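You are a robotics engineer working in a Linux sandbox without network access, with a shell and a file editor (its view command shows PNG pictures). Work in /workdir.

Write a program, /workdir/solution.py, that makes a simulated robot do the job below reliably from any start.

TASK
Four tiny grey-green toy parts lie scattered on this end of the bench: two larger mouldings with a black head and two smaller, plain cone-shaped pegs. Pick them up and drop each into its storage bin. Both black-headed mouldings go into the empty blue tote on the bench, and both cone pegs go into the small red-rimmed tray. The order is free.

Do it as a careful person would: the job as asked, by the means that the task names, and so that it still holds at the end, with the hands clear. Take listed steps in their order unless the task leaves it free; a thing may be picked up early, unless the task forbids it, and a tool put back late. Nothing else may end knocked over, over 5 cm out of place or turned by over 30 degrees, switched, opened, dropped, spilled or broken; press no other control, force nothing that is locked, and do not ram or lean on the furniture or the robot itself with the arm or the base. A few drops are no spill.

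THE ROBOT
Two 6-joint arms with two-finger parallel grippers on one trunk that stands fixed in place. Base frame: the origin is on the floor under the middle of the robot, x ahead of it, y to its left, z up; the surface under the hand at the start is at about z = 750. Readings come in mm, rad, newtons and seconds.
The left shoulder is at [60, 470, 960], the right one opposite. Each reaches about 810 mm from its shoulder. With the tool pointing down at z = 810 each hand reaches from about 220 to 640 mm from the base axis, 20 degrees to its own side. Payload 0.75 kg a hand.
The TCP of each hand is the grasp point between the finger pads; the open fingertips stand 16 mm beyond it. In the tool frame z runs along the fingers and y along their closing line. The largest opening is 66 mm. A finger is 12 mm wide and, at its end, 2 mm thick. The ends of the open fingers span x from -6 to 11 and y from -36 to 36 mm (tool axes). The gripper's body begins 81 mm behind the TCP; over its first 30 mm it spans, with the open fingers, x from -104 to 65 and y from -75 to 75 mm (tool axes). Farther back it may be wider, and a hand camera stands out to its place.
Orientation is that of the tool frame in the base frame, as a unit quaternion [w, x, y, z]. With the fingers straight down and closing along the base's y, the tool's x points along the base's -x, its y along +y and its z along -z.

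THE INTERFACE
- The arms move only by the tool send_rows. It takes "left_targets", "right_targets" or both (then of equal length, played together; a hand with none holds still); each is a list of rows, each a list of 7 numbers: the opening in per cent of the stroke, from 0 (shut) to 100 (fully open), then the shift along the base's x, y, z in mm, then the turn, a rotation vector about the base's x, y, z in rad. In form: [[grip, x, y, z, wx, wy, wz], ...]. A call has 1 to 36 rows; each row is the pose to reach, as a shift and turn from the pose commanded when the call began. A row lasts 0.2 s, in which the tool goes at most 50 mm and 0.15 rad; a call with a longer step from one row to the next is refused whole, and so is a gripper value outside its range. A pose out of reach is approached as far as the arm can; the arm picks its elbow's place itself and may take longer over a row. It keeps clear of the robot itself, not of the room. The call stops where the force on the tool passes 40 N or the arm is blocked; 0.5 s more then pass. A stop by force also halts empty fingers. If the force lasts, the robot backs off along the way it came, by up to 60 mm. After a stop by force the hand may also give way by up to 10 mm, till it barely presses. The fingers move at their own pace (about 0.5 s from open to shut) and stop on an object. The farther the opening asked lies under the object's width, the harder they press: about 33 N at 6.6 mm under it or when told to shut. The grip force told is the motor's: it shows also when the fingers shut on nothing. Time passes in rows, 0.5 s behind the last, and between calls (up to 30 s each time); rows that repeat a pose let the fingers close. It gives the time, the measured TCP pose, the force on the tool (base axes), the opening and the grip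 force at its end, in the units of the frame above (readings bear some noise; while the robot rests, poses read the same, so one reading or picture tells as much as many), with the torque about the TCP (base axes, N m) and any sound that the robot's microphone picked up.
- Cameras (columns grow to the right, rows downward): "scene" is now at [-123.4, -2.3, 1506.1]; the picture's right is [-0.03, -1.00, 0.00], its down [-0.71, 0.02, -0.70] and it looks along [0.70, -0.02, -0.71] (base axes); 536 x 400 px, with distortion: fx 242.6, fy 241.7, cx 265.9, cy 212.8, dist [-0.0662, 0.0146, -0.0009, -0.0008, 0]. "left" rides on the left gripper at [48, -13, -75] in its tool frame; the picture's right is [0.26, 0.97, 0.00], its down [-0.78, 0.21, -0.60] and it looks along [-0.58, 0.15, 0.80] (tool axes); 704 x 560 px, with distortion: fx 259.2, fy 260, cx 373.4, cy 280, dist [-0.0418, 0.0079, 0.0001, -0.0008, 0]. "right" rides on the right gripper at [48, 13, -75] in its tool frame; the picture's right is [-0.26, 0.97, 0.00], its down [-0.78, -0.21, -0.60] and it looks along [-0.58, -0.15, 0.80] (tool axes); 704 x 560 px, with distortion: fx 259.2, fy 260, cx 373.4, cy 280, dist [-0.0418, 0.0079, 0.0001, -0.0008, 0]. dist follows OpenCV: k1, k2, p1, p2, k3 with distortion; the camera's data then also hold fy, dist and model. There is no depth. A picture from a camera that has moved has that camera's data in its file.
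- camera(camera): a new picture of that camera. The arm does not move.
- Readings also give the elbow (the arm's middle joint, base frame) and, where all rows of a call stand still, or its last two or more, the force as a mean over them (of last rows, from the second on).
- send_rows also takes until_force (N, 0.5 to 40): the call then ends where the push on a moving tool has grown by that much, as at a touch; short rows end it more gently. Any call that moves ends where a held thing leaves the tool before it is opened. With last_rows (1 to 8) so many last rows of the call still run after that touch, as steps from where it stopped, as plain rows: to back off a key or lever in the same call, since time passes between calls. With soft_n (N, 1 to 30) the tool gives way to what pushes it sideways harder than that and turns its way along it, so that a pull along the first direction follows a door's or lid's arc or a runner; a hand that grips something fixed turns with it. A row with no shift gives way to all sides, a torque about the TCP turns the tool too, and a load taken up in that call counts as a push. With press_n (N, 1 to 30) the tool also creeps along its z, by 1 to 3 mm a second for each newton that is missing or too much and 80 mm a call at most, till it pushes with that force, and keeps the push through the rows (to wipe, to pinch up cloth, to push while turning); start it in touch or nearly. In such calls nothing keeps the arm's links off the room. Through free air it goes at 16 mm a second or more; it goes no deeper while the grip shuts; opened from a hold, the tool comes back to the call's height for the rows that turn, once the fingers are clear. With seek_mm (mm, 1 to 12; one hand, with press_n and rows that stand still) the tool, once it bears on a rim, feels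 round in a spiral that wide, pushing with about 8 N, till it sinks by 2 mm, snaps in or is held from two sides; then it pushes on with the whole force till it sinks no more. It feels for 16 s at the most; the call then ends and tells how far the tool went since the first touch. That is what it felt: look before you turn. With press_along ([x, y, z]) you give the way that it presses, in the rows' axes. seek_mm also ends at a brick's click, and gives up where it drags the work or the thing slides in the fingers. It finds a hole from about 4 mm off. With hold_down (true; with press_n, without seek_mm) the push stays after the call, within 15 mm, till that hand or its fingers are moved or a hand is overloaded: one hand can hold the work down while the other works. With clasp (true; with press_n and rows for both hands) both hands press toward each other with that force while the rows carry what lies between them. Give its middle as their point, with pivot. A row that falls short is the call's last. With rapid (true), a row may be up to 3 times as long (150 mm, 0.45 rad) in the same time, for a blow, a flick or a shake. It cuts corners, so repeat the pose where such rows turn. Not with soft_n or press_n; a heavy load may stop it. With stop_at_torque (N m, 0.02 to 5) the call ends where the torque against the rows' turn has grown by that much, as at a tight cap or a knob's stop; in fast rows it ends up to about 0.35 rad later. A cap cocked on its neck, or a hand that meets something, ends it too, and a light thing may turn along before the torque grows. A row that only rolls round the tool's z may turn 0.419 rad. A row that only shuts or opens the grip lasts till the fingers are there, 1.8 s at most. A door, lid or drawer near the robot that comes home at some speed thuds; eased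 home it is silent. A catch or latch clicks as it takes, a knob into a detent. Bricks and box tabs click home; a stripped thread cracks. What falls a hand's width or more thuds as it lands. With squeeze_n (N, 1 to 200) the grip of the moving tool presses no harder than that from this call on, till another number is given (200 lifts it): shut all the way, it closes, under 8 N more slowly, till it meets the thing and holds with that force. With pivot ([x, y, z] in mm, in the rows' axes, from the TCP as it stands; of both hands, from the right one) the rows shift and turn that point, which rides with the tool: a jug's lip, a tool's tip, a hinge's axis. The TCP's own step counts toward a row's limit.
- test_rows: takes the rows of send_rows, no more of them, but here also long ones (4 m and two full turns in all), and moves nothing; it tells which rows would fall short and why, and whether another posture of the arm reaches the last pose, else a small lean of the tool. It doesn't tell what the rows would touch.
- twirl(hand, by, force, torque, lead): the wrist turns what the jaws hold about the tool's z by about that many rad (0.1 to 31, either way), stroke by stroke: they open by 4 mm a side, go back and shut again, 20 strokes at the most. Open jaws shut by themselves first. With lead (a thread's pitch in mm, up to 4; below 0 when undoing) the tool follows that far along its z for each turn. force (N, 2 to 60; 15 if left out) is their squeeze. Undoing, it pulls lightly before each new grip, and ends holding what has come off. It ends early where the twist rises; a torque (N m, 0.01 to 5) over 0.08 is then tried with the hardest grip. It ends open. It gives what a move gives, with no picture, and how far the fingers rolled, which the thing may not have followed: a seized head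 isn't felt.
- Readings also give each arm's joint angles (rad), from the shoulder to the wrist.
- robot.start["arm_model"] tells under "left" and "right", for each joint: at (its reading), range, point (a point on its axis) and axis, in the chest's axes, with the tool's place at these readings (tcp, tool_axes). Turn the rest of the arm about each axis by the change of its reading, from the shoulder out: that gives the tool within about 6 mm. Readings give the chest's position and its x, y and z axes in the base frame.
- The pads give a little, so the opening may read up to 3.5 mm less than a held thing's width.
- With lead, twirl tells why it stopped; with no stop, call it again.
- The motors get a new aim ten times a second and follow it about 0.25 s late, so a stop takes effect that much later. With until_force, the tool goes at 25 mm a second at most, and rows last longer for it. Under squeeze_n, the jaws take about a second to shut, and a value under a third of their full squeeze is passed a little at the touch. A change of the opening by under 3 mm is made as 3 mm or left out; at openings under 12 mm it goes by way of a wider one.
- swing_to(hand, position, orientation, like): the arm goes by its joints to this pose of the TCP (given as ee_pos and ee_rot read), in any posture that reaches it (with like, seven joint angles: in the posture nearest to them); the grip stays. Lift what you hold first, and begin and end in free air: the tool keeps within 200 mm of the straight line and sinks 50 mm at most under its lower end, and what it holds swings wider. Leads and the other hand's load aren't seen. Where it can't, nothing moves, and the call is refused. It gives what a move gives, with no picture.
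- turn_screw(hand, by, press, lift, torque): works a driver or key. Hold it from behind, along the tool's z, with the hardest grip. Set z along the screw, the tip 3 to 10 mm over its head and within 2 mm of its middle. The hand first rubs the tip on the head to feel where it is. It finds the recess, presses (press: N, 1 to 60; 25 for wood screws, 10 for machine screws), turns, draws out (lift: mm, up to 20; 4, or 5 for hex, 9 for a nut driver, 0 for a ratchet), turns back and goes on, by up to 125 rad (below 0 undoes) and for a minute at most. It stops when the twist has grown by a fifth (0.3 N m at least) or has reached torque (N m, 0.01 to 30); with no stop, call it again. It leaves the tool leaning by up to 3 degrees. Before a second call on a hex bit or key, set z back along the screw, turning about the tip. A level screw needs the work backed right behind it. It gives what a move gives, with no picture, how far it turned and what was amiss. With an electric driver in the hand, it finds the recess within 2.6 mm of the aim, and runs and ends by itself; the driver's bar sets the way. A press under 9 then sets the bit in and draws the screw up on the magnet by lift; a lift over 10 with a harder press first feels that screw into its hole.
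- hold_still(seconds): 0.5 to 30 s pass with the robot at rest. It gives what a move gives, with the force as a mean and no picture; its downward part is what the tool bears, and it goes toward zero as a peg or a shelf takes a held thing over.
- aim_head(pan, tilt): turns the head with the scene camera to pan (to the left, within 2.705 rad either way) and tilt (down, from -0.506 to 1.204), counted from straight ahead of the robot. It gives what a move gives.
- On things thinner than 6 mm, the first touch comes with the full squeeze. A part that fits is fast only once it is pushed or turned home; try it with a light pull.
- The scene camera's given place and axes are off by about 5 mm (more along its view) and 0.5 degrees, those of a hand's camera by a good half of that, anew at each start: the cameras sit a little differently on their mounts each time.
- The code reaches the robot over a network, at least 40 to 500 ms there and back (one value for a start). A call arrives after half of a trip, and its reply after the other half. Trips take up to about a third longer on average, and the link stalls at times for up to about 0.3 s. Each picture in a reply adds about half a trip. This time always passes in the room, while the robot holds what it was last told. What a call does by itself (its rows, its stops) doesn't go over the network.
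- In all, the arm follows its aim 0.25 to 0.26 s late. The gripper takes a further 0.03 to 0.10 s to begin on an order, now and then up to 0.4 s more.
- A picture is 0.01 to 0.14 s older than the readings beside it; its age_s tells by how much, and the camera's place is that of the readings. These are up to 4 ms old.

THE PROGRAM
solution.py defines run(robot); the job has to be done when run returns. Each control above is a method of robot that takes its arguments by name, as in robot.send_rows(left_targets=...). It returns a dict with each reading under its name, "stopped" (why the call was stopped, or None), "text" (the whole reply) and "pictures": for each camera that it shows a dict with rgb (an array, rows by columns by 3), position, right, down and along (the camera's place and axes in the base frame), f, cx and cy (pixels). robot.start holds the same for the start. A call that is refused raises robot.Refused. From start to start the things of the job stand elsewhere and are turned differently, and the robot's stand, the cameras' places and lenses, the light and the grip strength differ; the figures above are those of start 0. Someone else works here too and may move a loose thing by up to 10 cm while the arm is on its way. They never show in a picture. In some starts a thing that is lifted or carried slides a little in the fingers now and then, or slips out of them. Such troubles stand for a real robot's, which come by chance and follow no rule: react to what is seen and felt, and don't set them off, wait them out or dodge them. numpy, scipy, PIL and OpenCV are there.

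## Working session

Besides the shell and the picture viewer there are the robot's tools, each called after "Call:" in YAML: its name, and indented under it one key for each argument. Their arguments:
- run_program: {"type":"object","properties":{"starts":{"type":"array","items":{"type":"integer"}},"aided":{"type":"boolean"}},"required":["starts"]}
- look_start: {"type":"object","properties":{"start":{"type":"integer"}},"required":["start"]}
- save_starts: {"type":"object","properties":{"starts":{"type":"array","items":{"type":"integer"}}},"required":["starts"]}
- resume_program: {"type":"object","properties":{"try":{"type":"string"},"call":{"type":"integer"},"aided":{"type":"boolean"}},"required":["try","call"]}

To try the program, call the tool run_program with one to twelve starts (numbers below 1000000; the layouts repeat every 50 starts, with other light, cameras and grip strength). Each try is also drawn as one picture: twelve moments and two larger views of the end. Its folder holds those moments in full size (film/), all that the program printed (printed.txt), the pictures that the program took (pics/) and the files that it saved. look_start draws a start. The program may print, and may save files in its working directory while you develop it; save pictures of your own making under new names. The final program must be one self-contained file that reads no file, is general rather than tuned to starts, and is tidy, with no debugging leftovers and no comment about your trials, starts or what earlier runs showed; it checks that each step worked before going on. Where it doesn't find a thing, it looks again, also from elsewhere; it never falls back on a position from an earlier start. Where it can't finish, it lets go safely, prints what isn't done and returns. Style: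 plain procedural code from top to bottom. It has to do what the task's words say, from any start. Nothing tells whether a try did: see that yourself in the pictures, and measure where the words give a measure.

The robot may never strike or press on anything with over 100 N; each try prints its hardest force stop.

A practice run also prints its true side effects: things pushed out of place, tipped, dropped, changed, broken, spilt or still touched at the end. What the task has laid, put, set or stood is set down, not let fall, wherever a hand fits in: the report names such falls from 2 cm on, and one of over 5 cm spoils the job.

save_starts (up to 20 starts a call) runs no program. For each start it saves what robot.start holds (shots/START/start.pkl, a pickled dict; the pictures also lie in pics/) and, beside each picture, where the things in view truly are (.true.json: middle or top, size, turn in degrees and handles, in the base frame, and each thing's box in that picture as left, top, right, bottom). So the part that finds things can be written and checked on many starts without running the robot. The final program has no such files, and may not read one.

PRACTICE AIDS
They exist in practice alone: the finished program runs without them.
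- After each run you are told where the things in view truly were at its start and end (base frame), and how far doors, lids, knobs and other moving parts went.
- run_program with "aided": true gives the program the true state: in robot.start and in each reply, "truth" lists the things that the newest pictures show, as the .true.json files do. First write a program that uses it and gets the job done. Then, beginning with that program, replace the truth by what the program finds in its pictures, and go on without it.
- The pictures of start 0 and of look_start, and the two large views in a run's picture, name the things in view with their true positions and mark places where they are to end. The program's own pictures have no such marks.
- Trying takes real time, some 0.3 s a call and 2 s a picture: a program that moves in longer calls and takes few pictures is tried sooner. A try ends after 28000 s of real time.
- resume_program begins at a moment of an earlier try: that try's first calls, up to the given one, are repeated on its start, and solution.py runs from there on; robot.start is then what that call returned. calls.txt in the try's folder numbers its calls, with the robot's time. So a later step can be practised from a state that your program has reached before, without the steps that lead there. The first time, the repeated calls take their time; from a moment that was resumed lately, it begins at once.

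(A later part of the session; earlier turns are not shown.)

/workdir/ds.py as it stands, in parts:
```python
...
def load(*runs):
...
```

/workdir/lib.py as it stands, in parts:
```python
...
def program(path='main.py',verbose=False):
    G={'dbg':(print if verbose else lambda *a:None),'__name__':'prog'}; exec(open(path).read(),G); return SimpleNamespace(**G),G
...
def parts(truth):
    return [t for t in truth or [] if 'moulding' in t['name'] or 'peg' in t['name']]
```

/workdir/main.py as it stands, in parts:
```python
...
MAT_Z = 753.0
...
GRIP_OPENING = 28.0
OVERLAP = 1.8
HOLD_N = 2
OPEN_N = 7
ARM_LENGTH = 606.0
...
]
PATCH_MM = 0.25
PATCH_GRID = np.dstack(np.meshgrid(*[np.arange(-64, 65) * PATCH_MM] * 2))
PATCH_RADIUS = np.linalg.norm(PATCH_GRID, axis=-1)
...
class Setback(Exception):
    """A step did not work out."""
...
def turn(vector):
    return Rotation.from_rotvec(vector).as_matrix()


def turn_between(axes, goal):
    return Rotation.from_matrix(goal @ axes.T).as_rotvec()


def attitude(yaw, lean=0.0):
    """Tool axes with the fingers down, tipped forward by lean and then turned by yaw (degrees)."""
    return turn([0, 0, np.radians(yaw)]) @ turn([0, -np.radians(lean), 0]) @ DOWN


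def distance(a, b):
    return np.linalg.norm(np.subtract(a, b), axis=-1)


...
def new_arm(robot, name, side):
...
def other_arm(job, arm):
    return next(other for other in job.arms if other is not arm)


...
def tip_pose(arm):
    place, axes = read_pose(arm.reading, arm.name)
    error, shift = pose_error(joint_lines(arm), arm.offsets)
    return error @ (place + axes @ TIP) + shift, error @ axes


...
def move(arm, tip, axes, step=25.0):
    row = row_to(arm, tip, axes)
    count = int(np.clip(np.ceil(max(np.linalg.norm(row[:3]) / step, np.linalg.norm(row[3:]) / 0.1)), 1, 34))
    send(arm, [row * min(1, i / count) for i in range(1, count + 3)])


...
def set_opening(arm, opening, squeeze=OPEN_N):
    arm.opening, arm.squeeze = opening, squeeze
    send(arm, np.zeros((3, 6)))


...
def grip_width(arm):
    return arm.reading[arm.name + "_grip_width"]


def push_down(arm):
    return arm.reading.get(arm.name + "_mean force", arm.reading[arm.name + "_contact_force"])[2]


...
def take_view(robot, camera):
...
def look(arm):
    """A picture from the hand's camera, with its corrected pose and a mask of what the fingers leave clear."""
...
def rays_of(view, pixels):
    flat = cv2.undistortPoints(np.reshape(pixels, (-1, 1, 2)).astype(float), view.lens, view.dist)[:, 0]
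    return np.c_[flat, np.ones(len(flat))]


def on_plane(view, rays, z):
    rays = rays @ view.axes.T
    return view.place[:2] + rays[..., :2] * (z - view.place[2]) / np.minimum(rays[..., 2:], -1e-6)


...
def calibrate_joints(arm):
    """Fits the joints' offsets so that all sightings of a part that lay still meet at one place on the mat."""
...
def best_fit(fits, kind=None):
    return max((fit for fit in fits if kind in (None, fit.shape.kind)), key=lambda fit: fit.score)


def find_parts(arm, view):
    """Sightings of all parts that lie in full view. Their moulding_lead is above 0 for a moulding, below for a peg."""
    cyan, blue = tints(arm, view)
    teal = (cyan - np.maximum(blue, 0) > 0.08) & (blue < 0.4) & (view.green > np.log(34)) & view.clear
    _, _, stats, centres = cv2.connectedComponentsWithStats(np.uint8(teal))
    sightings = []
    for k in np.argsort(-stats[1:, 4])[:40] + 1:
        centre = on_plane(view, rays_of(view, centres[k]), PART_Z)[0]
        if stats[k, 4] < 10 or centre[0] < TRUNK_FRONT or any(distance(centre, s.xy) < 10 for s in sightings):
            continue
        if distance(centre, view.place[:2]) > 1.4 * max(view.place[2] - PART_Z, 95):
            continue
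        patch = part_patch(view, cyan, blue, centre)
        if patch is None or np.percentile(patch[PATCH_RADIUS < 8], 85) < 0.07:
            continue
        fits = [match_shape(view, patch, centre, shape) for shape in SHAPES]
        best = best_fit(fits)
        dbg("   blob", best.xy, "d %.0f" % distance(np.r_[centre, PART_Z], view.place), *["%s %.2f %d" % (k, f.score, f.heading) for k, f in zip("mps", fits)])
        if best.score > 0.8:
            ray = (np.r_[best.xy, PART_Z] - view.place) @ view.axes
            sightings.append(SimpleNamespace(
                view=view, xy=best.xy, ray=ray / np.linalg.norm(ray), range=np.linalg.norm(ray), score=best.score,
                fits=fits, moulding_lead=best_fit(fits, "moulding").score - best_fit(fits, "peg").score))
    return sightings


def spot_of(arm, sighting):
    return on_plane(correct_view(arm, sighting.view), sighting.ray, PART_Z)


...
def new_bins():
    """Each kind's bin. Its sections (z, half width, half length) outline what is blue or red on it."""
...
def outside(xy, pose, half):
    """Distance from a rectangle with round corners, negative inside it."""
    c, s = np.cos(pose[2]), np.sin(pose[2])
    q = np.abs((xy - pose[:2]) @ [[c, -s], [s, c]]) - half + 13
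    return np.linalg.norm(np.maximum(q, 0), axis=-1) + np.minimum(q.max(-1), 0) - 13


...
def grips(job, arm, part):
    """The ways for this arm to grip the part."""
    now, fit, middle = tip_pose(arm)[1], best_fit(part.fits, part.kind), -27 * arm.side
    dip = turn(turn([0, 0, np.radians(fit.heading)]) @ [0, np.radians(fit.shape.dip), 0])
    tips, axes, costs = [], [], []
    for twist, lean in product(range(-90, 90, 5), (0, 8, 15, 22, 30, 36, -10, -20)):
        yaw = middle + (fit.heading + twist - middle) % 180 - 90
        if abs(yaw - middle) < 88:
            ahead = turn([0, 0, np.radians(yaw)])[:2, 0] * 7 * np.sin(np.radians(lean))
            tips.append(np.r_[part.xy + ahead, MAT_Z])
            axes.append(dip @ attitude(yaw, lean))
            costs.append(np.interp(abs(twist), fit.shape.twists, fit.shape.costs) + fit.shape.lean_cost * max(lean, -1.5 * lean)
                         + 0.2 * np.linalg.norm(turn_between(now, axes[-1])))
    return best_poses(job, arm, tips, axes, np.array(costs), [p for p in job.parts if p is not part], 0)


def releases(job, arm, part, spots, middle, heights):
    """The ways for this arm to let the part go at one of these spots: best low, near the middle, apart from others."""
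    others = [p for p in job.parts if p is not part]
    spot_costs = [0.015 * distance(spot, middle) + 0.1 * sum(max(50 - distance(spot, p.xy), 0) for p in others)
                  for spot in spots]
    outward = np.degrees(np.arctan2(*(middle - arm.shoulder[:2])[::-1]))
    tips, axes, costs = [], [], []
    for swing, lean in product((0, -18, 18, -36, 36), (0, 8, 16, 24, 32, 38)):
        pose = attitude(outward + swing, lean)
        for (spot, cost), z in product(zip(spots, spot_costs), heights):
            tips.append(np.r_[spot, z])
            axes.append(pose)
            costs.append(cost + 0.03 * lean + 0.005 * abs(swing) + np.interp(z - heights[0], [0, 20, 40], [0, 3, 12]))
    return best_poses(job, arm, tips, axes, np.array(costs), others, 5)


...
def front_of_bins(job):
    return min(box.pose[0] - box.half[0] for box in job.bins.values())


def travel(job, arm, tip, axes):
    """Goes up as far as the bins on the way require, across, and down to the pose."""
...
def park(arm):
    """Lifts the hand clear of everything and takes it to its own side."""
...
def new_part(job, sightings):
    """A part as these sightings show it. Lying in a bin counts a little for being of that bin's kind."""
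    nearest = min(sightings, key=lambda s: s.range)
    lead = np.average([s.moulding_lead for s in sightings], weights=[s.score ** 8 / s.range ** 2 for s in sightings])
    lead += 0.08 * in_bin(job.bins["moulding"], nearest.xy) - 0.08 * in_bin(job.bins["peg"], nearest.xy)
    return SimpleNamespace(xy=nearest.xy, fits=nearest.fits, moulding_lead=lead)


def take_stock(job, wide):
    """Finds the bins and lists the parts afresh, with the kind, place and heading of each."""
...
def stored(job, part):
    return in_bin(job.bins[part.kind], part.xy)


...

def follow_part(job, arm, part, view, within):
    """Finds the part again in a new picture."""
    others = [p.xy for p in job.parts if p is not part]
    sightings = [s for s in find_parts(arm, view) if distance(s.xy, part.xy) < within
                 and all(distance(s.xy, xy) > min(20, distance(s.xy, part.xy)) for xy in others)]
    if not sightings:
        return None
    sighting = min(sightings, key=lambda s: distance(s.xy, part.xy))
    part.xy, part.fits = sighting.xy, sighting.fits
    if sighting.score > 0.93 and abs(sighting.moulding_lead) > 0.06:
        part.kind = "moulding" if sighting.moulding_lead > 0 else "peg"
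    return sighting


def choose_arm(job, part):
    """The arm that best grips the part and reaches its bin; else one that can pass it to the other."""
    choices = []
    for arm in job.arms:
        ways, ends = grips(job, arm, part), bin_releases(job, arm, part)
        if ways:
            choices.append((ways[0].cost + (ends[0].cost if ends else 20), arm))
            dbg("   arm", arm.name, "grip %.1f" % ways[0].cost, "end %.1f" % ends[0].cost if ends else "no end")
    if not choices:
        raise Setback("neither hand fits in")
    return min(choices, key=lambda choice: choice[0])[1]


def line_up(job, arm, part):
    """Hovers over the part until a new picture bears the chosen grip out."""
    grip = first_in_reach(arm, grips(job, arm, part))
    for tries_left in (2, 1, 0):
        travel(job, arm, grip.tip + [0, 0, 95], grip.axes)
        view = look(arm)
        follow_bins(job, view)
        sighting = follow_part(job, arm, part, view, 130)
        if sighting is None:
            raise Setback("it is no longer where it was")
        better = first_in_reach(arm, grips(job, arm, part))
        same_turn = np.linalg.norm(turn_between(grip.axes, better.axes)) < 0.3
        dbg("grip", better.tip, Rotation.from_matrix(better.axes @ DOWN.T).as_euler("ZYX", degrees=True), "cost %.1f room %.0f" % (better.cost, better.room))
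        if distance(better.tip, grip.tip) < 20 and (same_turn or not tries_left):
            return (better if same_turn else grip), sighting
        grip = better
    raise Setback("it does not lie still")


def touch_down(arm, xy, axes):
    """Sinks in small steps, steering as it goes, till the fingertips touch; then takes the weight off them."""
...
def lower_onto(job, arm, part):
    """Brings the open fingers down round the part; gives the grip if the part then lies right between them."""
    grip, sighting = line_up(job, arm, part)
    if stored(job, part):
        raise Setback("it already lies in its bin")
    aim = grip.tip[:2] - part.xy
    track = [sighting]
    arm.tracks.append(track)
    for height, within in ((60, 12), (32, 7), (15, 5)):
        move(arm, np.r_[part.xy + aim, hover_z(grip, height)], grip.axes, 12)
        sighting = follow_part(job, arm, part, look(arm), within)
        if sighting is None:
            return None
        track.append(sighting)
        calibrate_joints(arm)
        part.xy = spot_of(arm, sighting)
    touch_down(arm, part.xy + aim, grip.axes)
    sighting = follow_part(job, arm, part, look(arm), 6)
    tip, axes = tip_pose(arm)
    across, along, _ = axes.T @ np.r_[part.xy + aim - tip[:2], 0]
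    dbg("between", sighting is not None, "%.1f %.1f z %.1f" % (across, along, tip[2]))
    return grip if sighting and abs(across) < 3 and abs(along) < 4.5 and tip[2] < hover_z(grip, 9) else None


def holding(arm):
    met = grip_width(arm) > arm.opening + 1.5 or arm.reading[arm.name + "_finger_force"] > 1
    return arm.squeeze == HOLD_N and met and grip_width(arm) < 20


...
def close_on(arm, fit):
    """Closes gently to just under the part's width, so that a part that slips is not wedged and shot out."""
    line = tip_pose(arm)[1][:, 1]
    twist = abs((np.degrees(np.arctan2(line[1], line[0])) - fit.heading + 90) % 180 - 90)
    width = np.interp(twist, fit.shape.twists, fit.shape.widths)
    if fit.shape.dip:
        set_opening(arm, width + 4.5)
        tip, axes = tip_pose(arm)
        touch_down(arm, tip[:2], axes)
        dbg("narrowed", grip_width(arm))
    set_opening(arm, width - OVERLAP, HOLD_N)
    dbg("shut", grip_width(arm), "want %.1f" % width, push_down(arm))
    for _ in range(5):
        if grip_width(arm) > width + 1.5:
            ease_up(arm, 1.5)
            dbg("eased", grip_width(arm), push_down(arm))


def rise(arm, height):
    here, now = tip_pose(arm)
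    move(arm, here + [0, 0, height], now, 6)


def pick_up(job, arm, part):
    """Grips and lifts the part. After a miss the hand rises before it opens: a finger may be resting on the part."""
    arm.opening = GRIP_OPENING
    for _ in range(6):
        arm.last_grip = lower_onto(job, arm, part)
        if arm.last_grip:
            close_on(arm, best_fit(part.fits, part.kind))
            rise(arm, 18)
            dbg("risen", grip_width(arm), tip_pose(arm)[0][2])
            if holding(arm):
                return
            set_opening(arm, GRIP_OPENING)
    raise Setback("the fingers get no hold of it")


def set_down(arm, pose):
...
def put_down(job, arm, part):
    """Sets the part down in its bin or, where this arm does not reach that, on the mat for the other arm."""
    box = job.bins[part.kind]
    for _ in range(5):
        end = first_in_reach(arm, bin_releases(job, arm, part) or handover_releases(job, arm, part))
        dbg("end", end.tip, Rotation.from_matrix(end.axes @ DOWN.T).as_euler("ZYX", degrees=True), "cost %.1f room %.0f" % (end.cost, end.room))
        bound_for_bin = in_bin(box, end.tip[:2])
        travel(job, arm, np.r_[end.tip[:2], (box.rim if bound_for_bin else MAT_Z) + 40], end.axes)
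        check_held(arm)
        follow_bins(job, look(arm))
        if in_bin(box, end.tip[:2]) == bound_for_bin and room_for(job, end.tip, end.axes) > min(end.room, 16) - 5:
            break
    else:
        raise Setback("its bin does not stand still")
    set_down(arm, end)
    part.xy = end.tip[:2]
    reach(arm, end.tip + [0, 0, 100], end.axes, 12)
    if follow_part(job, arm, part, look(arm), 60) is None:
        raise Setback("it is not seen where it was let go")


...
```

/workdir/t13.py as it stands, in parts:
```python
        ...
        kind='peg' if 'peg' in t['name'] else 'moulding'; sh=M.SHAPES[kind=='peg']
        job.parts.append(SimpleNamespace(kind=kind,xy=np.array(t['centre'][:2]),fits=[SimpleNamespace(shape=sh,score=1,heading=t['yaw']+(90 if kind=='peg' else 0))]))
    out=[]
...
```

```bash
cd /workdir && python3 - <<'E'
s=open('main.py').read()
def rep(a,b):
    global s
    assert s.count(a)==1,(s.count(a),a); s=s.replace(a,b)
rep('''def find_parts(arm, view):
    """Sightings of all parts that lie in full view. Their moulding_lead is above 0 for a moulding, below for a peg."""''',
'''def find_parts(arm, view, least_score=FAIR_SCORE):
    """Sightings of all parts that lie in full view. Their moulding_lead is above 0 for a moulding, below for a peg."""''')
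rep("        if best.score > 0.8:\n","        if best.score > least_score:\n")
rep("PATCH_MM = 0.25\n","""FAINT_SCORE, FAIR_SCORE, CLEAR_SCORE = 0.6, 0.8, 0.88  # likeness to a shape: is still there, is a part, gives its place
PATCH_MM = 0.25
""")
a=s.index("def follow_part("); b=s.index("def choose_arm(")
s=s[:a]+'''def sight_part(job, arm, part, view, within, least_score=FAIR_SCORE):
    """The sighting nearest to the part's place that is not of another part; None if there is none."""
    others = [p.xy for p in job.parts if p is not part]
    sightings = [s for s in find_parts(arm, view, least_score) if distance(s.xy, part.xy) < within
                 and all(distance(s.xy, xy) > min(20, distance(s.xy, part.xy)) for xy in others)]
    return min(sightings, key=lambda s: distance(s.xy, part.xy), default=None)


'''+s[b:]
rep('''        sighting = follow_part(job, arm, part, view, 130)
        if sighting is None:
            raise Setback("it is no longer where it was")
''','''        sighting = sight_part(job, arm, part, view, 130)
        if sighting is None:
            raise Setback("it is no longer where it was")
        part.xy, part.fits = sighting.xy, sighting.fits
        if sighting.score > 0.93 and abs(sighting.moulding_lead) > 0.06:
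            part.kind = "moulding" if sighting.moulding_lead > 0 else "peg"
''')
rep('''        sighting = follow_part(job, arm, part, look(arm), within)
        if sighting is None:
            return None
        track.append(sighting)
        calibrate_joints(arm)
        part.xy = spot_of(arm, sighting)
    touch_down(arm, part.xy + aim, grip.axes)
    sighting = follow_part(job, arm, part, look(arm), 6)
''','''        sighting = sight_part(job, arm, part, look(arm), within, FAINT_SCORE)
        if sighting is None:
            return None
        if sighting.score > CLEAR_SCORE:
            track.append(sighting)
            calibrate_joints(arm)
            part.xy, part.fits = spot_of(arm, sighting), sighting.fits
    touch_down(arm, part.xy + aim, grip.axes)
    sighting = sight_part(job, arm, part, look(arm), 6, FAINT_SCORE)
    if sighting and sighting.score > CLEAR_SCORE:
        part.xy, part.fits = sighting.xy, sighting.fits
''')
rep('''    if follow_part(job, arm, part, look(arm), 60) is None:
        raise Setback("it is not seen where it was let go")
''','''    sighting = sight_part(job, arm, part, look(arm), 60)
    if sighting is None:
        raise Setback("it is not seen where it was let go")
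    part.xy, part.fits = sighting.xy, sighting.fits
''')
rep('''            set_opening(arm, GRIP_OPENING)
    raise Setback("the fingers get no hold of it")''','''            set_opening(arm, GRIP_OPENING)
        else:
            part.failed_axes.append(tip_pose(arm)[1])
    raise Setback("the fingers get no hold of it")''')
rep('''fits=nearest.fits, moulding_lead=lead)''','''fits=nearest.fits, moulding_lead=lead, failed_axes=[])''')
rep('''    """The ways for this arm to grip the part."""
    now, fit, middle = tip_pose(arm)[1], best_fit(part.fits, part.kind), -27 * arm.side
    dip = turn(turn([0, 0, np.radians(fit.heading)]) @ [0, np.radians(fit.shape.dip), 0])
''','''    """The ways for this arm to grip the part; one that has failed before costs more."""
    now, fit, middle = tip_pose(arm)[1], best_fit(part.fits, part.kind), -27 * arm.side
    shape = fit.shape
    dip = turn(turn([0, 0, np.radians(fit.heading)]) @ [0, np.radians(shape.dip), 0])
''')
rep('''            costs.append(np.interp(abs(twist), fit.shape.twists, fit.shape.costs) + fit.shape.lean_cost * max(lean, -1.5 * lean)
                         + 0.2 * np.linalg.norm(turn_between(now, axes[-1])))''',
'''            failures = sum(angle_between(failed, axes[-1]) < 0.25 for failed in part.failed_axes)
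            costs.append(np.interp(abs(twist), shape.twists, shape.costs) + shape.lean_cost * max(lean, -1.5 * lean)
                         + 0.2 * angle_between(now, axes[-1]) + 1.5 * failures)''')
rep('''def attitude(yaw''','''def angle_between(axes, goal):
    return np.linalg.norm(turn_between(axes, goal))


def attitude(yaw''')
rep("same_turn = np.linalg.norm(turn_between(grip.axes, better.axes)) < 0.3","same_turn = angle_between(grip.axes, better.axes) < 0.3")
rep('''    """The ways for this arm to let the part go at one of these spots: best low, near the middle, apart from others."""
    others = [p for p in job.parts if p is not part]
    spot_costs = [0.015 * distance(spot, middle) + 0.1 * sum(max(50 - distance(spot, p.xy), 0) for p in others)
                  for spot in spots]
''','''    """The ways to let the part go at one of these spots: best low, near the middle and the hand, apart from others."""
    here, others = tip_pose(arm)[0], [p for p in job.parts if p is not part]
    spot_costs = [0.015 * distance(spot, middle) + 0.06 * min(distance(spot, here[:2]), 60)
                  + 0.1 * sum(max(50 - distance(spot, p.xy), 0) for p in others) for spot in spots]
''')
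rep("(ends[0].cost if ends else 20)","(ends[0].cost if ends else 24)")
open('main.py','w').write(s)
E
grep -n "follow_part" main.py; sed -i 's/fits=\[SimpleNamespace(shape=sh/failed_axes=[],fits=[SimpleNamespace(shape=sh/' t13.py; python3 t13.py | head -3; cat main.py rec.py > solution.py
cat > final.py <<'E'
# the last pictures into each bin, for checking by eye
import pickle,sys,cv2,numpy as np,re
from scipy.spatial.transform import Rotation
T=[]
for run in sys.argv[1:]:
    L=pickle.load(open(run+'/log.pkl','rb')); tr=open(run+'/trace.txt').read().split('\n')
    P=[l for l in tr if ' PART ' in l]; n=P[-1].split()[0]; P=[l for l in P if l.split()[0]==n]
    row=[]
    for kind,cam in (('peg','left'),('moulding','right')):
        pts=np.array([[*map(float,re.findall(r'\[([^\]]*)\]',l)[0].split()),757] for l in P if kind in l]); best=None
        for i in range(int(n),max(int(n)-45,0),-1):
            if L[i][0]!='camera' or cam not in L[i][2]['pictures'] or not len(pts): continue
            p=L[i][2]['pictures'][cam]; A=np.array([p['right'],p['down'],p['along']]); loc=(pts-p['position'])@A.T
            px=loc[:,:2]/loc[:,2:]*p['f']+[p['cx'],p['cy']]; im=cv2.imdecode(p['rgb'],1)
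            d=np.linalg.norm(pts.mean(0)[:2]-np.array(p['position'][:2]))
            if (loc[:,2]>0).all() and (px[:,1]<260).all() and (px>0).all() and (best is None or d<best[0]): best=(d,im,px.mean(0),i)
        if best is None: row.append(np.zeros((300,400,3),np.uint8)); continue
        c=np.clip(best[2],[133,100],[570,460]).astype(int); im=best[1][c[1]-100:c[1]+100,c[0]-133:c[0]+133,::-1]
        im=cv2.resize(im,(400,300),interpolation=cv2.INTER_CUBIC); cv2.putText(im,run.split('start')[1]+' '+kind,(3,16),0,0.6,(0,255,255),2); row.append(im)
    T.append(np.hstack(row))
if len(T)%2: T.append(T[0]*0)
cv2.imwrite('v.png',np.vstack([np.hstack(T[i:i+2]) for i in range(0,len(T),2)]))
E
python3 final.py runs/019_*
```

```text
0 | [526. -79.] | mL g3/r14/l22 e22/z24 | mR g2/r21/l30 e7/z8 | pL g0/r24/l-0 e4/z0 | pL g0/r41/l-0 e4/z0
1 | [526. -79.] | mR g2/r22/l8 e7/z8 | mR g1/r21/l-0 e7/z8 | pL g0/r24/l-0 e4/z0 | pL g0/r41/l-0 e4/z0
2 | [526. -79.] | mR g1/r22/l-0 e7/z8 | mR g0/r24/l-0 e7/z8 | pL g0/r24/l-0 e4/z0 | pL g0/r41/l-0 e4/z0
```

View /workdir/v.png

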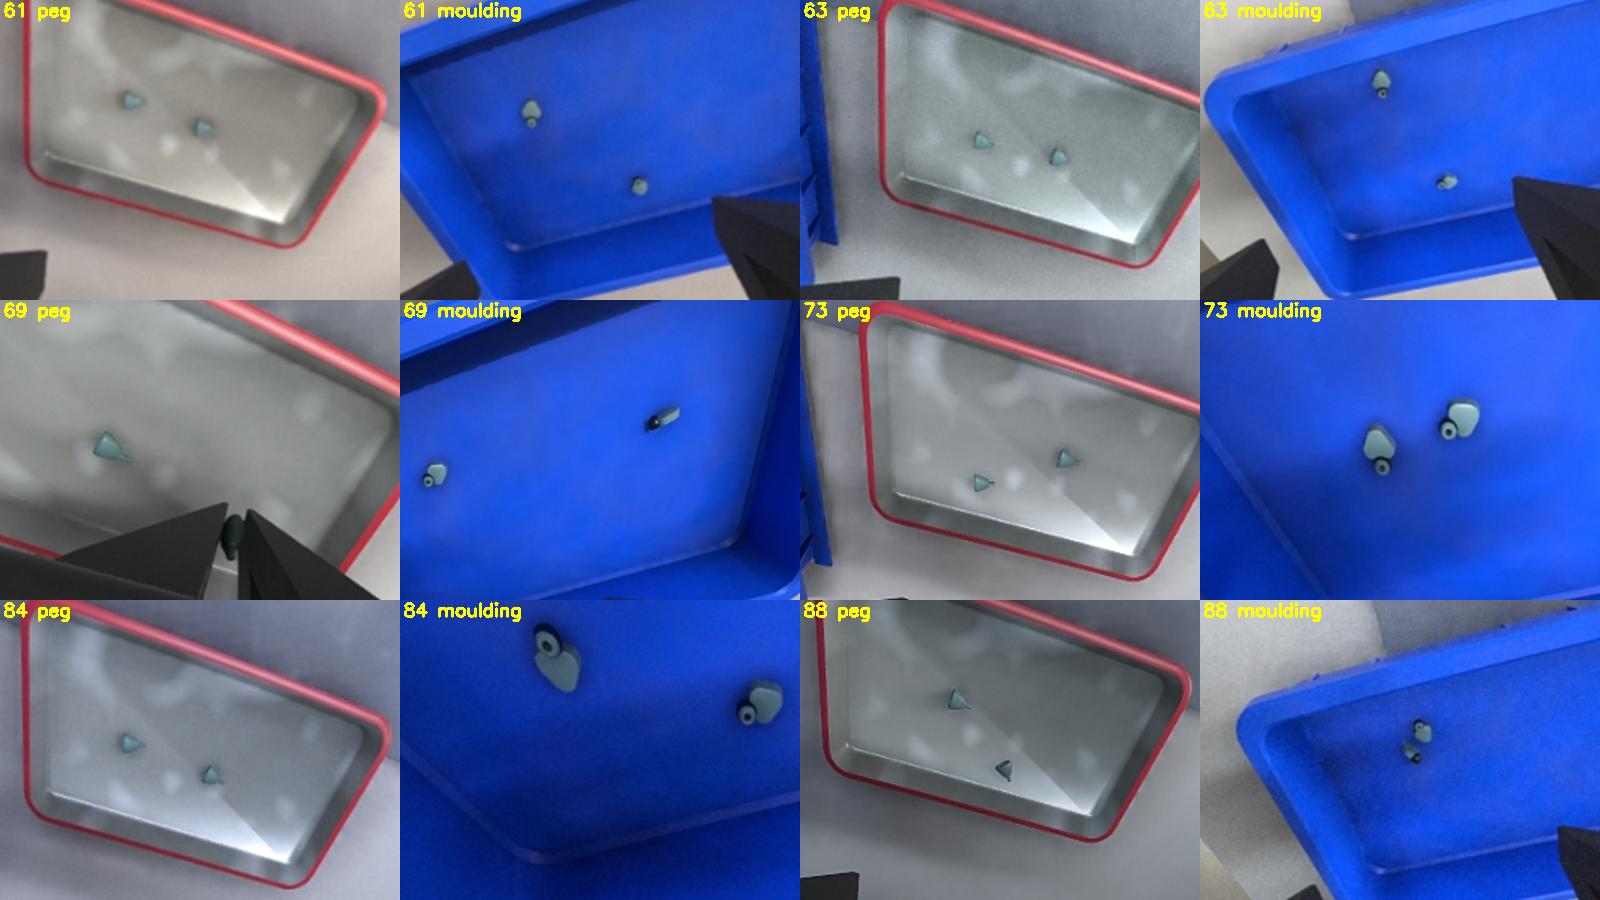

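```bash
cd /workdir && python3 - <<'E'
s=open('main.py').read()
def rep(a,b):
    global s
    assert s.count(a)==1,(s.count(a),a); s=s.replace(a,b)
rep('''            dbg("eased", grip_width(arm), push_down(arm))
''','''            dbg("eased", grip_width(arm), push_down(arm))
    if fit.shape.kind == "moulding" and not holding(arm):
        set_opening(arm, EDGE_WIDTH - OVERLAP, HOLD_N)
        dbg("eased", grip_width(arm), "further")
''')
rep("OVERLAP = 1.8\n","OVERLAP = 1.8\nEDGE_WIDTH = 4.4\n")
open('main.py','w').write(s)
E
grep blob runs/019_start69/trace.txt | awk '$1>200' | grep "\[44[0-9.]* *5[0-9]" | cut -c1-90 | head -8;  grep blob runs/019_start88/trace.txt | awk '$1>340' | grep "\[55[0-9.]* -16\|\[ 55[0-9.]* -16" | cut -c1-90 | head
cat > exp11.py <<'E'

def run(robot):
    job = SimpleNamespace(robot=robot, arms=[new_arm(robot, "left", 1), new_arm(robot, "right", -1)], bins=new_bins(), parts=[])
    take_stock(job, False)
    rng = np.random.default_rng(int(job.parts[0].xy[0]))
    arm = job.arms[1]; park(other_arm(job, arm))
    part = sorted([p for p in job.parts if p.kind == "moulding"], key=lambda p: p.xy[1])[0]
    globals()["follow_bins"] = lambda *a: None
    home = np.array([front_of_bins(job) - 105, -90])
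    for n in range(22):
        dbg("TRIAL", n); dbg("FETCH", part.kind, part.xy, arm.name)
        try:
            part.failed_axes = []
            pick_up(job, arm, part)
            rise(arm, 35)
            tip = np.r_[home + rng.uniform(-12, 12, 2), MAT_Z + rng.uniform(35, 100)]
            move(arm, tip, attitude(rng.uniform(-20, 60), rng.uniform(0, 30))); dbg("carried", grip_width(arm))
            set_opening(arm, GRIP_OPENING); part.xy = tip[:2]
            r = robot.hold_still(seconds=1)
            dbg("!! dropped from %.0f" % (tip[2] - MAT_Z))
            travel(job, arm, np.r_[home + [40, 0], 900], attitude(0))
            s = sight_part(job, arm, part, look(arm), 130)
            if s is None: raise Setback("lost")
            part.xy, part.fits = s.xy, s.fits
        except (Setback, robot.Refused) as e:
            dbg("!! FAIL", e)
            set_opening(arm, GRIP_OPENING)
            take_stock(job, False); park(other_arm(job, arm))
            mine = [p for p in job.parts if p.kind == "moulding" and not stored(job, p) and grips(job, arm, p)]
            if not mine: return
            part = min(mine, key=lambda p: distance(p.xy, home))
E
cat main.py exp11.py rec2.py > solution.py
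```

```text
238    blob [446.1  56.9] d 310 m 0.88 280 p 0.91 285 s 0.87 20
341    blob [444.3  56.5] d 310 m 0.88 280 p 0.91 285 s 0.87 20
569    blob [ 553. -161.] d 307 m 0.82 20 p 0.87 0 s 0.73 125
```

Call:
run_program:
  starts: [113,76]
  aided: true

```text
start 113: the program ran to its end; ended at 15 s after 9 calls; force stops 0; side effects: none; picture: runs/020_start113/film.png
truly, at the start (base frame, mm): black-headed moulding middle [402.0, 85.0, 757.0], turned 34.0 degrees; empty blue tote middle [576.0, -79.0, 786.0], turned -90.0 degrees; black-headed moulding middle [427.0, -112.0, 757.0], turned -122.0 degrees; cone peg middle [373.0, 180.0, 755.0], turned -90.0 degrees; small red tray middle [551.0, 212.0, 763.0], turned -90.0 degrees; cone peg middle [358.0, 254.0, 755.0], turned -20.0 degrees; red stop button of the right fume booth middle [508.0, 548.0, 985.0], slid to -0.0 (shut 0.0, open 4.0)
truly, at the end (base frame, mm): black-headed moulding middle [402.0, 85.0, 757.0], turned 34.0 degrees; empty blue tote middle [576.0, -79.0, 786.0], turned -90.0 degrees; black-headed moulding middle [427.0, -112.0, 757.0], turned -122.0 degrees; cone peg middle [373.0, 180.0, 755.0], turned -90.0 degrees; small red tray middle [551.0, 212.0, 763.0], turned -90.0 degrees; cone peg middle [358.0, 254.0, 755.0], turned -20.0 degrees; red stop button of the right fume booth middle [508.0, 548.0, 985.0], slid to -0.0 (shut 0.0, open 4.0)
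truly, parts that move: red stop button of the right fume booth slides from 0 (shut) to 4 (open) mm: -0 at the start, -0 to -0 on the way, -0 at the end; green start button of the right fume booth slides from 0 (shut) to 4 (open) mm: -0 at the start, -0 to -0 on the way, -0 at the end; fan speed knob of the right fume booth turns from 0 (shut) to 120 (open) degrees: 0 at the start, 0 to 0 on the way, 0 at the end
Traceback (most recent call last):
  File "solution.py", line 1019, in run
    _inner(rec)
    ~~~~~~^^^^^
  File "solution.py", line 957, in run
    take_stock(job, False)
    ~~~~~~~~~~^^^^^^^^^^^^
  File "solution.py", line 686, in take_stock
    find_bins(job)
    ~~~~~~~~~^^^^^
  File "solution.py", line 479, in find_bins
    raise Setback("the tote and the tray were not both found")
<run_path>.Setback: the tote and the tray were not both found

start 76: the program ran to its end; ended at 12 s after 9 calls; force stops 0; side effects: none; picture: runs/020_start76/film.png
truly, at the start (base frame, mm): black-headed moulding middle [413.0, -69.0, 757.0], turned 119.0 degrees; empty blue tote middle [576.0, -79.0, 786.0], turned -90.0 degrees; black-headed moulding middle [327.0, -77.0, 757.0], turned 118.0 degrees; cone peg middle [373.0, 180.0, 755.0], turned -90.0 degrees; small red tray middle [551.0, 213.0, 763.0], turned -90.0 degrees; cone peg middle [358.0, 254.0, 755.0], turned -20.0 degrees; red stop button of the right fume booth middle [508.0, 548.0, 985.0], slid to -0.0 (shut 0.0, open 4.0); green start button of the right fume booth middle [508.0, 554.0, 898.0], slid to -0.0 (shut 0.0, open 4.0); fan speed knob of the right fume booth middle [505.0, 548.0, 820.0], turned to 0.0 degrees (shut 0.0, open 120.0)
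truly, at the end (base frame, mm): black-headed moulding middle [413.0, -69.0, 757.0], turned 119.0 degrees; empty blue tote middle [576.0, -79.0, 786.0], turned -90.0 degrees; black-headed moulding middle [327.0, -77.0, 757.0], turned 118.0 degrees; cone peg middle [373.0, 180.0, 755.0], turned -90.0 degrees; small red tray middle [551.0, 213.0, 763.0], turned -90.0 degrees; cone peg middle [358.0, 254.0, 755.0], turned -20.0 degrees; fan speed knob of the right fume booth middle [505.0, 548.0, 820.0], turned to 0.0 degrees (shut 0.0, open 120.0)
truly, parts that move: red stop button of the right fume booth slides from 0 (shut) to 4 (open) mm: -0 at the start, -0 to -0 on the way, -0 at the end; green start button of the right fume booth slides from 0 (shut) to 4 (open) mm: -0 at the start, -0 to -0 on the way, -0 at the end; fan speed knob of the right fume booth turns from 0 (shut) to 120 (open) degrees: 0 at the start, 0 to 0 on the way, 0 at the end
Traceback (most recent call last):
  File "solution.py", line 1019, in run
    _inner(rec)
    ~~~~~~^^^^^
  File "solution.py", line 957, in run
    take_stock(job, False)
    ~~~~~~~~~~^^^^^^^^^^^^
  File "solution.py", line 686, in take_stock
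    find_bins(job)
    ~~~~~~~~~^^^^^
  File "solution.py", line 479, in find_bins
    raise Setback("the tote and the tray were not both found")
<run_path>.Setback: the tote and the tray were not both found
```

```bash
cd /workdir && head -20 runs/020_start113/trace.txt | cut -c1-140; head -12 runs/020_start76/trace.txt | cut -c1-140; python3 - <<'E'
import pickle,cv2,numpy as np
T=[]
for r in ('runs/020_start113','runs/020_start76'):
    L=pickle.load(open(r+'/log.pkl','rb'))
    print([n for n,k,_ in L])
    ims=[cv2.imdecode(q['pictures']['scene']['rgb'],1)[...,::-1] for n,k,q in L[1:] if n=='camera'][:2]
    T.append(np.hstack([cv2.resize(i[130:330,130:400],None,fx=3,fy=3,interpolation=cv2.INTER_NEAREST) for i in ims]))
cv2.imwrite('v.png',np.vstack(T))
E
```

```text
  3    bin tote [567.3 -85.    0.5] from [544.3 -88.2   0. ] wrong 0.00 n 5698
  5    bin tote [566.4 -83.5   0.3] from [542.5 -82.5   0. ] wrong 0.00 n 5318
  7    bin tote [567.9 -85.6   0.4] from [544.7 -90.8   0. ] wrong 0.00 n 6016
  9    bin tote [563.5 -81.1   0.6] from [541.1 -74.7   0. ] wrong 0.00 n 5504
  9 Traceback (most recent call last):
  File "solution.py", line 1019, in run
    _inner(rec)
    ~~~~~~^^^^^
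  File "solution.py", line 957, in run
    take_stock(job, False)
    ~~~~~~~~~~^^^^^^^^^^^^
  File "solution.py", line 686, in take_stock
    find_bins(job)
    ~~~~~~~~~^^^^^
  File "solution.py", line 479, in find_bins
    raise Setback("the tote and the tray were not both found")
<run_path>.Setback: the tote and the tray were not both found

  9 cpu 2
  3    bin tote [571.5 -79.4   0.1] from [549.2 -83.7   0. ] wrong 0.00 n 4801
  5    bin tote [571.8 -77.9   0.4] from [551.2 -77.1   0. ] wrong 0.00 n 4312
  7    bin tote [570.8 -79.2   0.2] from [548.1 -84.2   0. ] wrong 0.00 n 4922
  9    bin tote [575.1 -76.6   0.1] from [552.7 -70.    0. ] wrong 0.00 n 4501
  9 Traceback (most recent call last):
  File "solution.py", line 1019, in run
    _inner(rec)
    ~~~~~~^^^^^
  File "solution.py", line 957, in run
    take_stock(job, False)
    ~~~~~~~~~~^^^^^^^^^^^^
  File "solution.py", line 686, in take_stock
['start', 'send_rows', 'send_rows', 'camera', 'aim_head', 'camera', 'aim_head', 'camera', 'aim_head', 'camera']
['start', 'send_rows', 'send_rows', 'camera', 'aim_head', 'camera', 'aim_head', 'camera', 'aim_head', 'camera']
```

View /workdir/v.png

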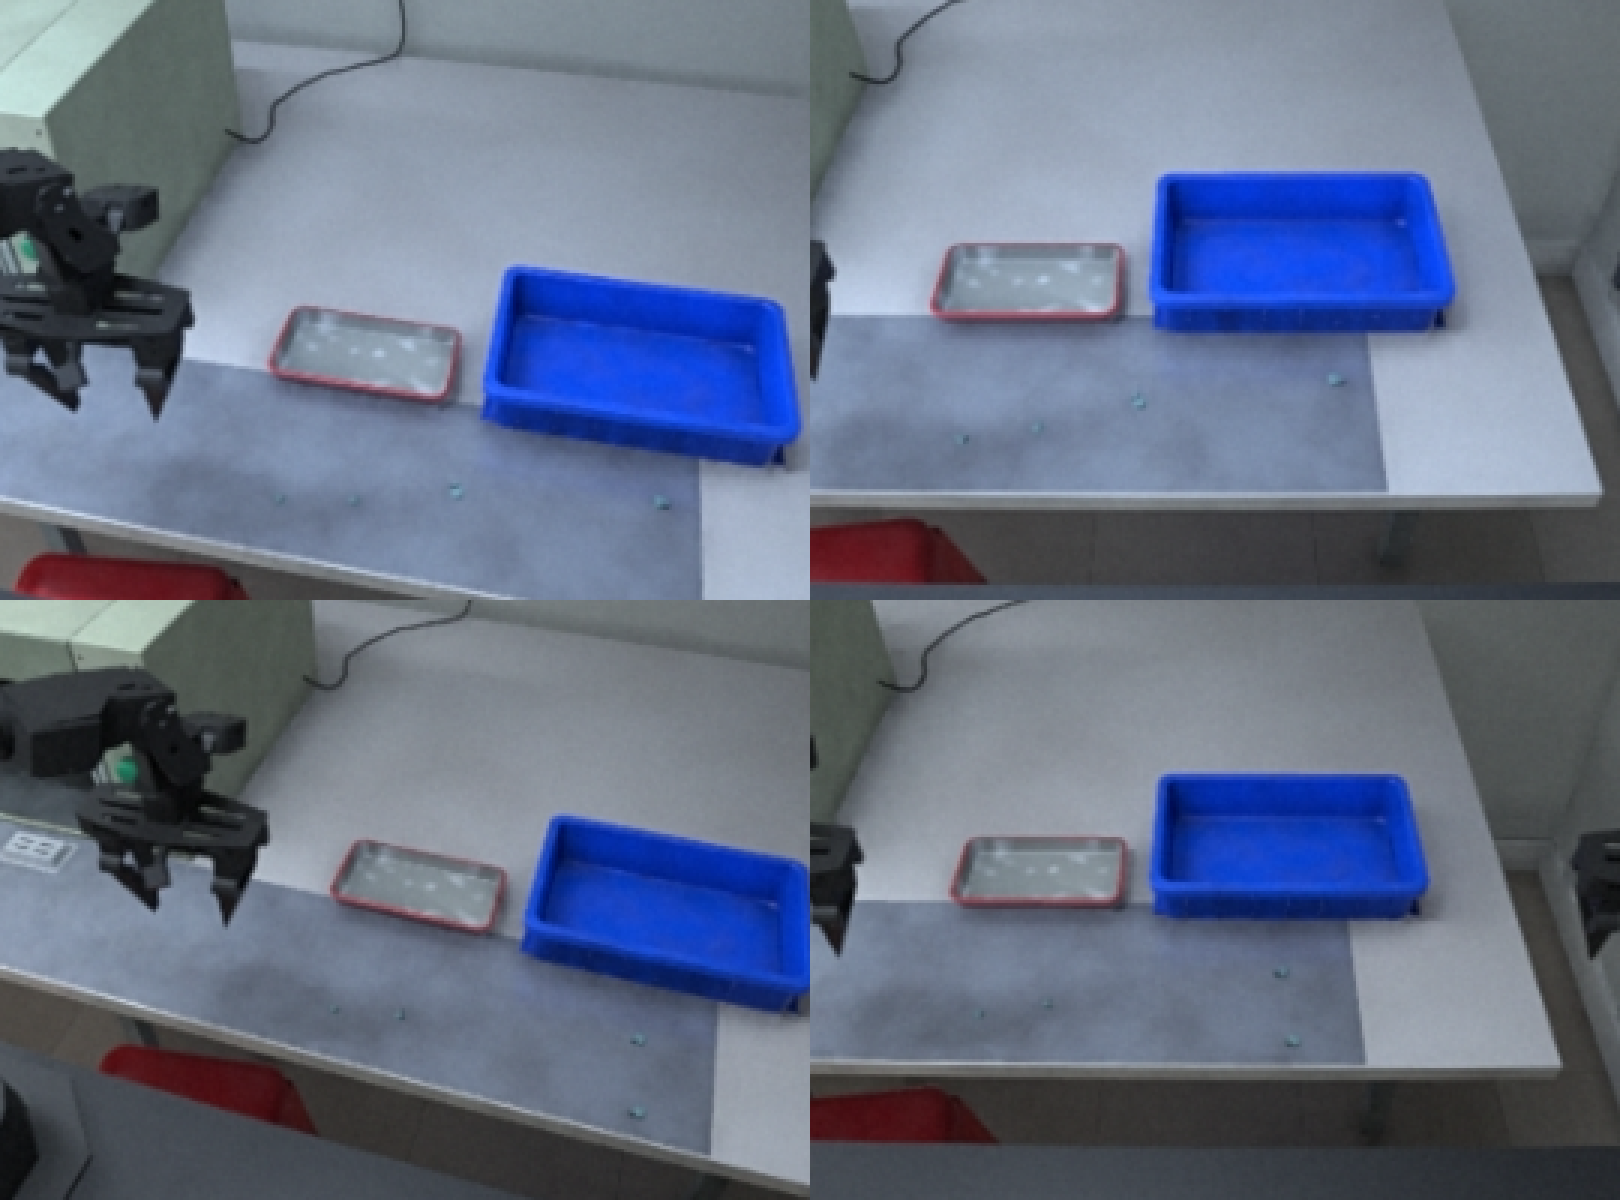

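Call:
save_starts:
  starts: [50,51,52,53,54,55,56,57,58,59,60,62,64,65,66,67,68,70,71,72]

```text
shots/50: start.pkl, pics/000_scene.true.json, pics/000_right.true.json, pics/000_left.true.json
shots/51: start.pkl, pics/000_scene.true.json, pics/000_right.true.json, pics/000_left.true.json
shots/52: start.pkl, pics/000_scene.true.json, pics/000_right.true.json, pics/000_left.true.json
shots/53: start.pkl, pics/000_scene.true.json, pics/000_right.true.json, pics/000_left.true.json
shots/54: start.pkl, pics/000_scene.true.json, pics/000_right.true.json, pics/000_left.true.json
shots/55: start.pkl, pics/000_scene.true.json, pics/000_right.true.json, pics/000_left.true.json
shots/56: start.pkl, pics/000_scene.true.json, pics/000_right.true.json, pics/000_left.true.json
shots/57: start.pkl, pics/000_scene.true.json, pics/000_right.true.json, pics/000_left.true.json
shots/58: start.pkl, pics/000_scene.true.json, pics/000_right.true.json, pics/000_left.true.json
shots/59: start.pkl, pics/000_scene.true.json, pics/000_right.true.json, pics/000_left.true.json
shots/60: start.pkl, pics/000_scene.true.json, pics/000_right.true.json, pics/000_left.true.json
shots/62: start.pkl, pics/000_scene.true.json, pics/000_right.true.json, pics/000_left.true.json
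shots/64: start.pkl, pics/000_scene.true.json, pics/000_right.true.json, pics/000_left.true.json
shots/65: start.pkl, pics/000_scene.true.json, pics/000_right.true.json, pics/000_left.true.json
shots/66: start.pkl, pics/000_scene.true.json, pics/000_right.true.json, pics/000_left.true.json
shots/67: start.pkl, pics/000_scene.true.json, pics/000_right.true.json, pics/000_left.true.json
shots/68: start.pkl, pics/000_scene.true.json, pics/000_right.true.json, pics/000_left.true.json
shots/70: start.pkl, pics/000_scene.true.json, pics/000_right.true.json, pics/000_left.true.json
shots/71: start.pkl, pics/000_scene.true.json, pics/000_right.true.json, pics/000_left.true.json
shots/72: start.pkl, pics/000_scene.true.json, pics/000_right.true.json, pics/000_left.true.json
```

Call:
save_starts:
  starts: [74,75,76,77,78,79,80,81,82,83,85,86,87,89,100,101,102,103,113,104]

```text
shots/74: start.pkl, pics/000_scene.true.json, pics/000_right.true.json, pics/000_left.true.json
shots/75: start.pkl, pics/000_scene.true.json, pics/000_right.true.json, pics/000_left.true.json
shots/76: start.pkl, pics/000_scene.true.json, pics/000_right.true.json, pics/000_left.true.json
shots/77: start.pkl, pics/000_scene.true.json, pics/000_right.true.json, pics/000_left.true.json
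shots/78: start.pkl, pics/000_scene.true.json, pics/000_right.true.json, pics/000_left.true.json
shots/79: start.pkl, pics/000_scene.true.json, pics/000_right.true.json, pics/000_left.true.json
shots/80: start.pkl, pics/000_scene.true.json, pics/000_right.true.json, pics/000_left.true.json
shots/81: start.pkl, pics/000_scene.true.json, pics/000_right.true.json, pics/000_left.true.json
shots/82: start.pkl, pics/000_scene.true.json, pics/000_right.true.json, pics/000_left.true.json
shots/83: start.pkl, pics/000_scene.true.json, pics/000_right.true.json, pics/000_left.true.json
shots/85: start.pkl, pics/000_scene.true.json, pics/000_right.true.json, pics/000_left.true.json
shots/86: start.pkl, pics/000_scene.true.json, pics/000_right.true.json, pics/000_left.true.json
shots/87: start.pkl, pics/000_scene.true.json, pics/000_right.true.json, pics/000_left.true.json
shots/89: start.pkl, pics/000_scene.true.json, pics/000_right.true.json, pics/000_left.true.json
shots/100: start.pkl, pics/000_scene.true.json, pics/000_right.true.json, pics/000_left.true.json
shots/101: start.pkl, pics/000_scene.true.json, pics/000_right.true.json, pics/000_left.true.json
shots/102: start.pkl, pics/000_scene.true.json, pics/000_right.true.json, pics/000_left.true.json
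shots/103: start.pkl, pics/000_scene.true.json, pics/000_right.true.json, pics/000_left.true.json
shots/113: start.pkl, pics/000_scene.true.json, pics/000_right.true.json, pics/000_left.true.json
shots/104: start.pkl, pics/000_scene.true.json, pics/000_right.true.json, pics/000_left.true.json
```

```bash
cd /workdir && cat > t14.py <<'E'
# colour statistics of the scene camera over all saved starts
from lib import *
import json,glob,os,sys
M,G=program(); np.set_printoptions(precision=2,suppress=True,linewidth=200)
class R:
    def __init__(s,start): s.start=start
    def camera(s,camera): return s.start
rows=[]
for st in sorted(map(int,os.listdir('shots'))):
    start=pickle.load(open('shots/%d/start.pkl'%st,'rb')); v=M.take_view(R(start),'scene')
    T=json.load(open(glob.glob('shots/%d/pics/*scene.true.json'%st)[0]))['things']
    t=[t for t in T if 'tray' in t['name']]
    if not t: continue
    t=t[0]; pose=np.r_[t['centre'][:2],0]
    rays=M.rays_of(v,np.argwhere(v.clear)[:,::-1]); sp=M.on_plane(v,rays,774); o=M.outside(sp,pose,np.array([52,97])).reshape(v.red.shape)
    cyan,blue=v.green-v.red,v.blue-v.green
    grey=(v.green>np.log(80))&(v.green<np.log(240))&(abs(cyan)<0.25)&(abs(blue)<0.3)
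    cast=np.array([np.median(cyan[grey]),np.median(blue[grey])])
    rg=-(cyan-cast[0]); rb=rg-(blue-cast[1]); rim=abs(o)<14; bench=((abs(sp-[530,50])<[230,420]).all(1).reshape(o.shape))&(abs(o)>25)
    rows.append([st,grey.sum()/1000,*cast,((-cyan>0.25)&(-cyan-blue>0.2)&rim).sum(),*[((rg>a)&(rb>b)&rim).sum() for a,b in ((.25,.2),(.18,.12),(.12,.08))],*[((rg>a)&(rb>b)&bench&(v.red>np.log(70))).sum() for a,b in ((.18,.12),(.12,.08))],np.exp(np.median(v.red[rim&(rg>.15)]))])
rows=np.array(rows); print(len(rows)); print('st grey cast cast old | wb .25 .18 .12 | false .18 .12 | red')
print(rows[np.argsort(rows[:,5])][:16]); print(np.percentile(rows,[0,10,50,90,100],axis=0))
E
python3 t14.py
```

```text
80
st grey cast cast old | wb .25 .18 .12 | false .18 .12 | red
[[ 23.   171.85  -0.09  -0.1  129.     7.   101.   171.     0.     0.   183.61]
 [ 70.   157.64   0.03   0.01  19.    47.   177.   248.     0.     0.   126.16]
 [ 19.   164.01  -0.02  -0.05  74.    58.   116.   193.    17.   577.   155.45]
 [ 80.   165.48   0.01  -0.09 102.    62.   167.   233.     0.     0.   119.19]
 [ 51.   170.88  -0.    -0.04  96.    66.   142.   182.     0.     2.   112.93]
 [ 65.   154.69   0.01  -0.01  61.    71.   128.   191.    39.   264.   145.25]
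 [  2.   154.81   0.    -0.04  79.    74.   101.   116.    51.   102.   120.82]
 [ 10.   158.22  -0.    -0.09 125.    83.   136.   160.     0.     0.   113.89]
 [ 20.   154.29  -0.02  -0.01 119.    84.   184.   242.     0.     0.   122.13]
 [ 50.   160.27   0.    -0.07 118.    85.   185.   278.     0.     0.   140.82]
 [ 76.   162.79   0.06   0.01  15.    86.   214.   300.     0.     0.   104.09]
 [ 37.   161.47   0.01  -0.05 102.    93.   198.   269.     0.     0.   140.75]
 [ 32.   163.14  -0.01  -0.08 158.    94.   208.   275.    10.   540.   120.67]
 [103.   170.34   0.01  -0.02 107.    95.   207.   286.     0.     0.   149.17]
 [ 54.   151.7   -0.03  -0.04 139.    97.   161.   233.     0.     2.   145.41]
 [102.   161.77  -0.01  -0.06 134.    98.   189.   253.     0.    27.   141.96]]
[[  0.   134.97  -0.09  -0.1    0.     7.   101.   116.     0.     0.   104.09]
 [  7.9  144.62  -0.03  -0.07  72.7   83.9  176.   233.     0.     0.   118.02]
 [ 44.5  159.8    0.    -0.03 164.   170.5  262.   358.5    0.     0.   140.17]
 [ 86.1  168.14   0.05   0.01 276.3  265.7  389.6  540.     0.   103.7  164.21]
 [113.   177.14   0.08   0.08 426.   327.   510.   685.   130.   652.   184.24]]
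```

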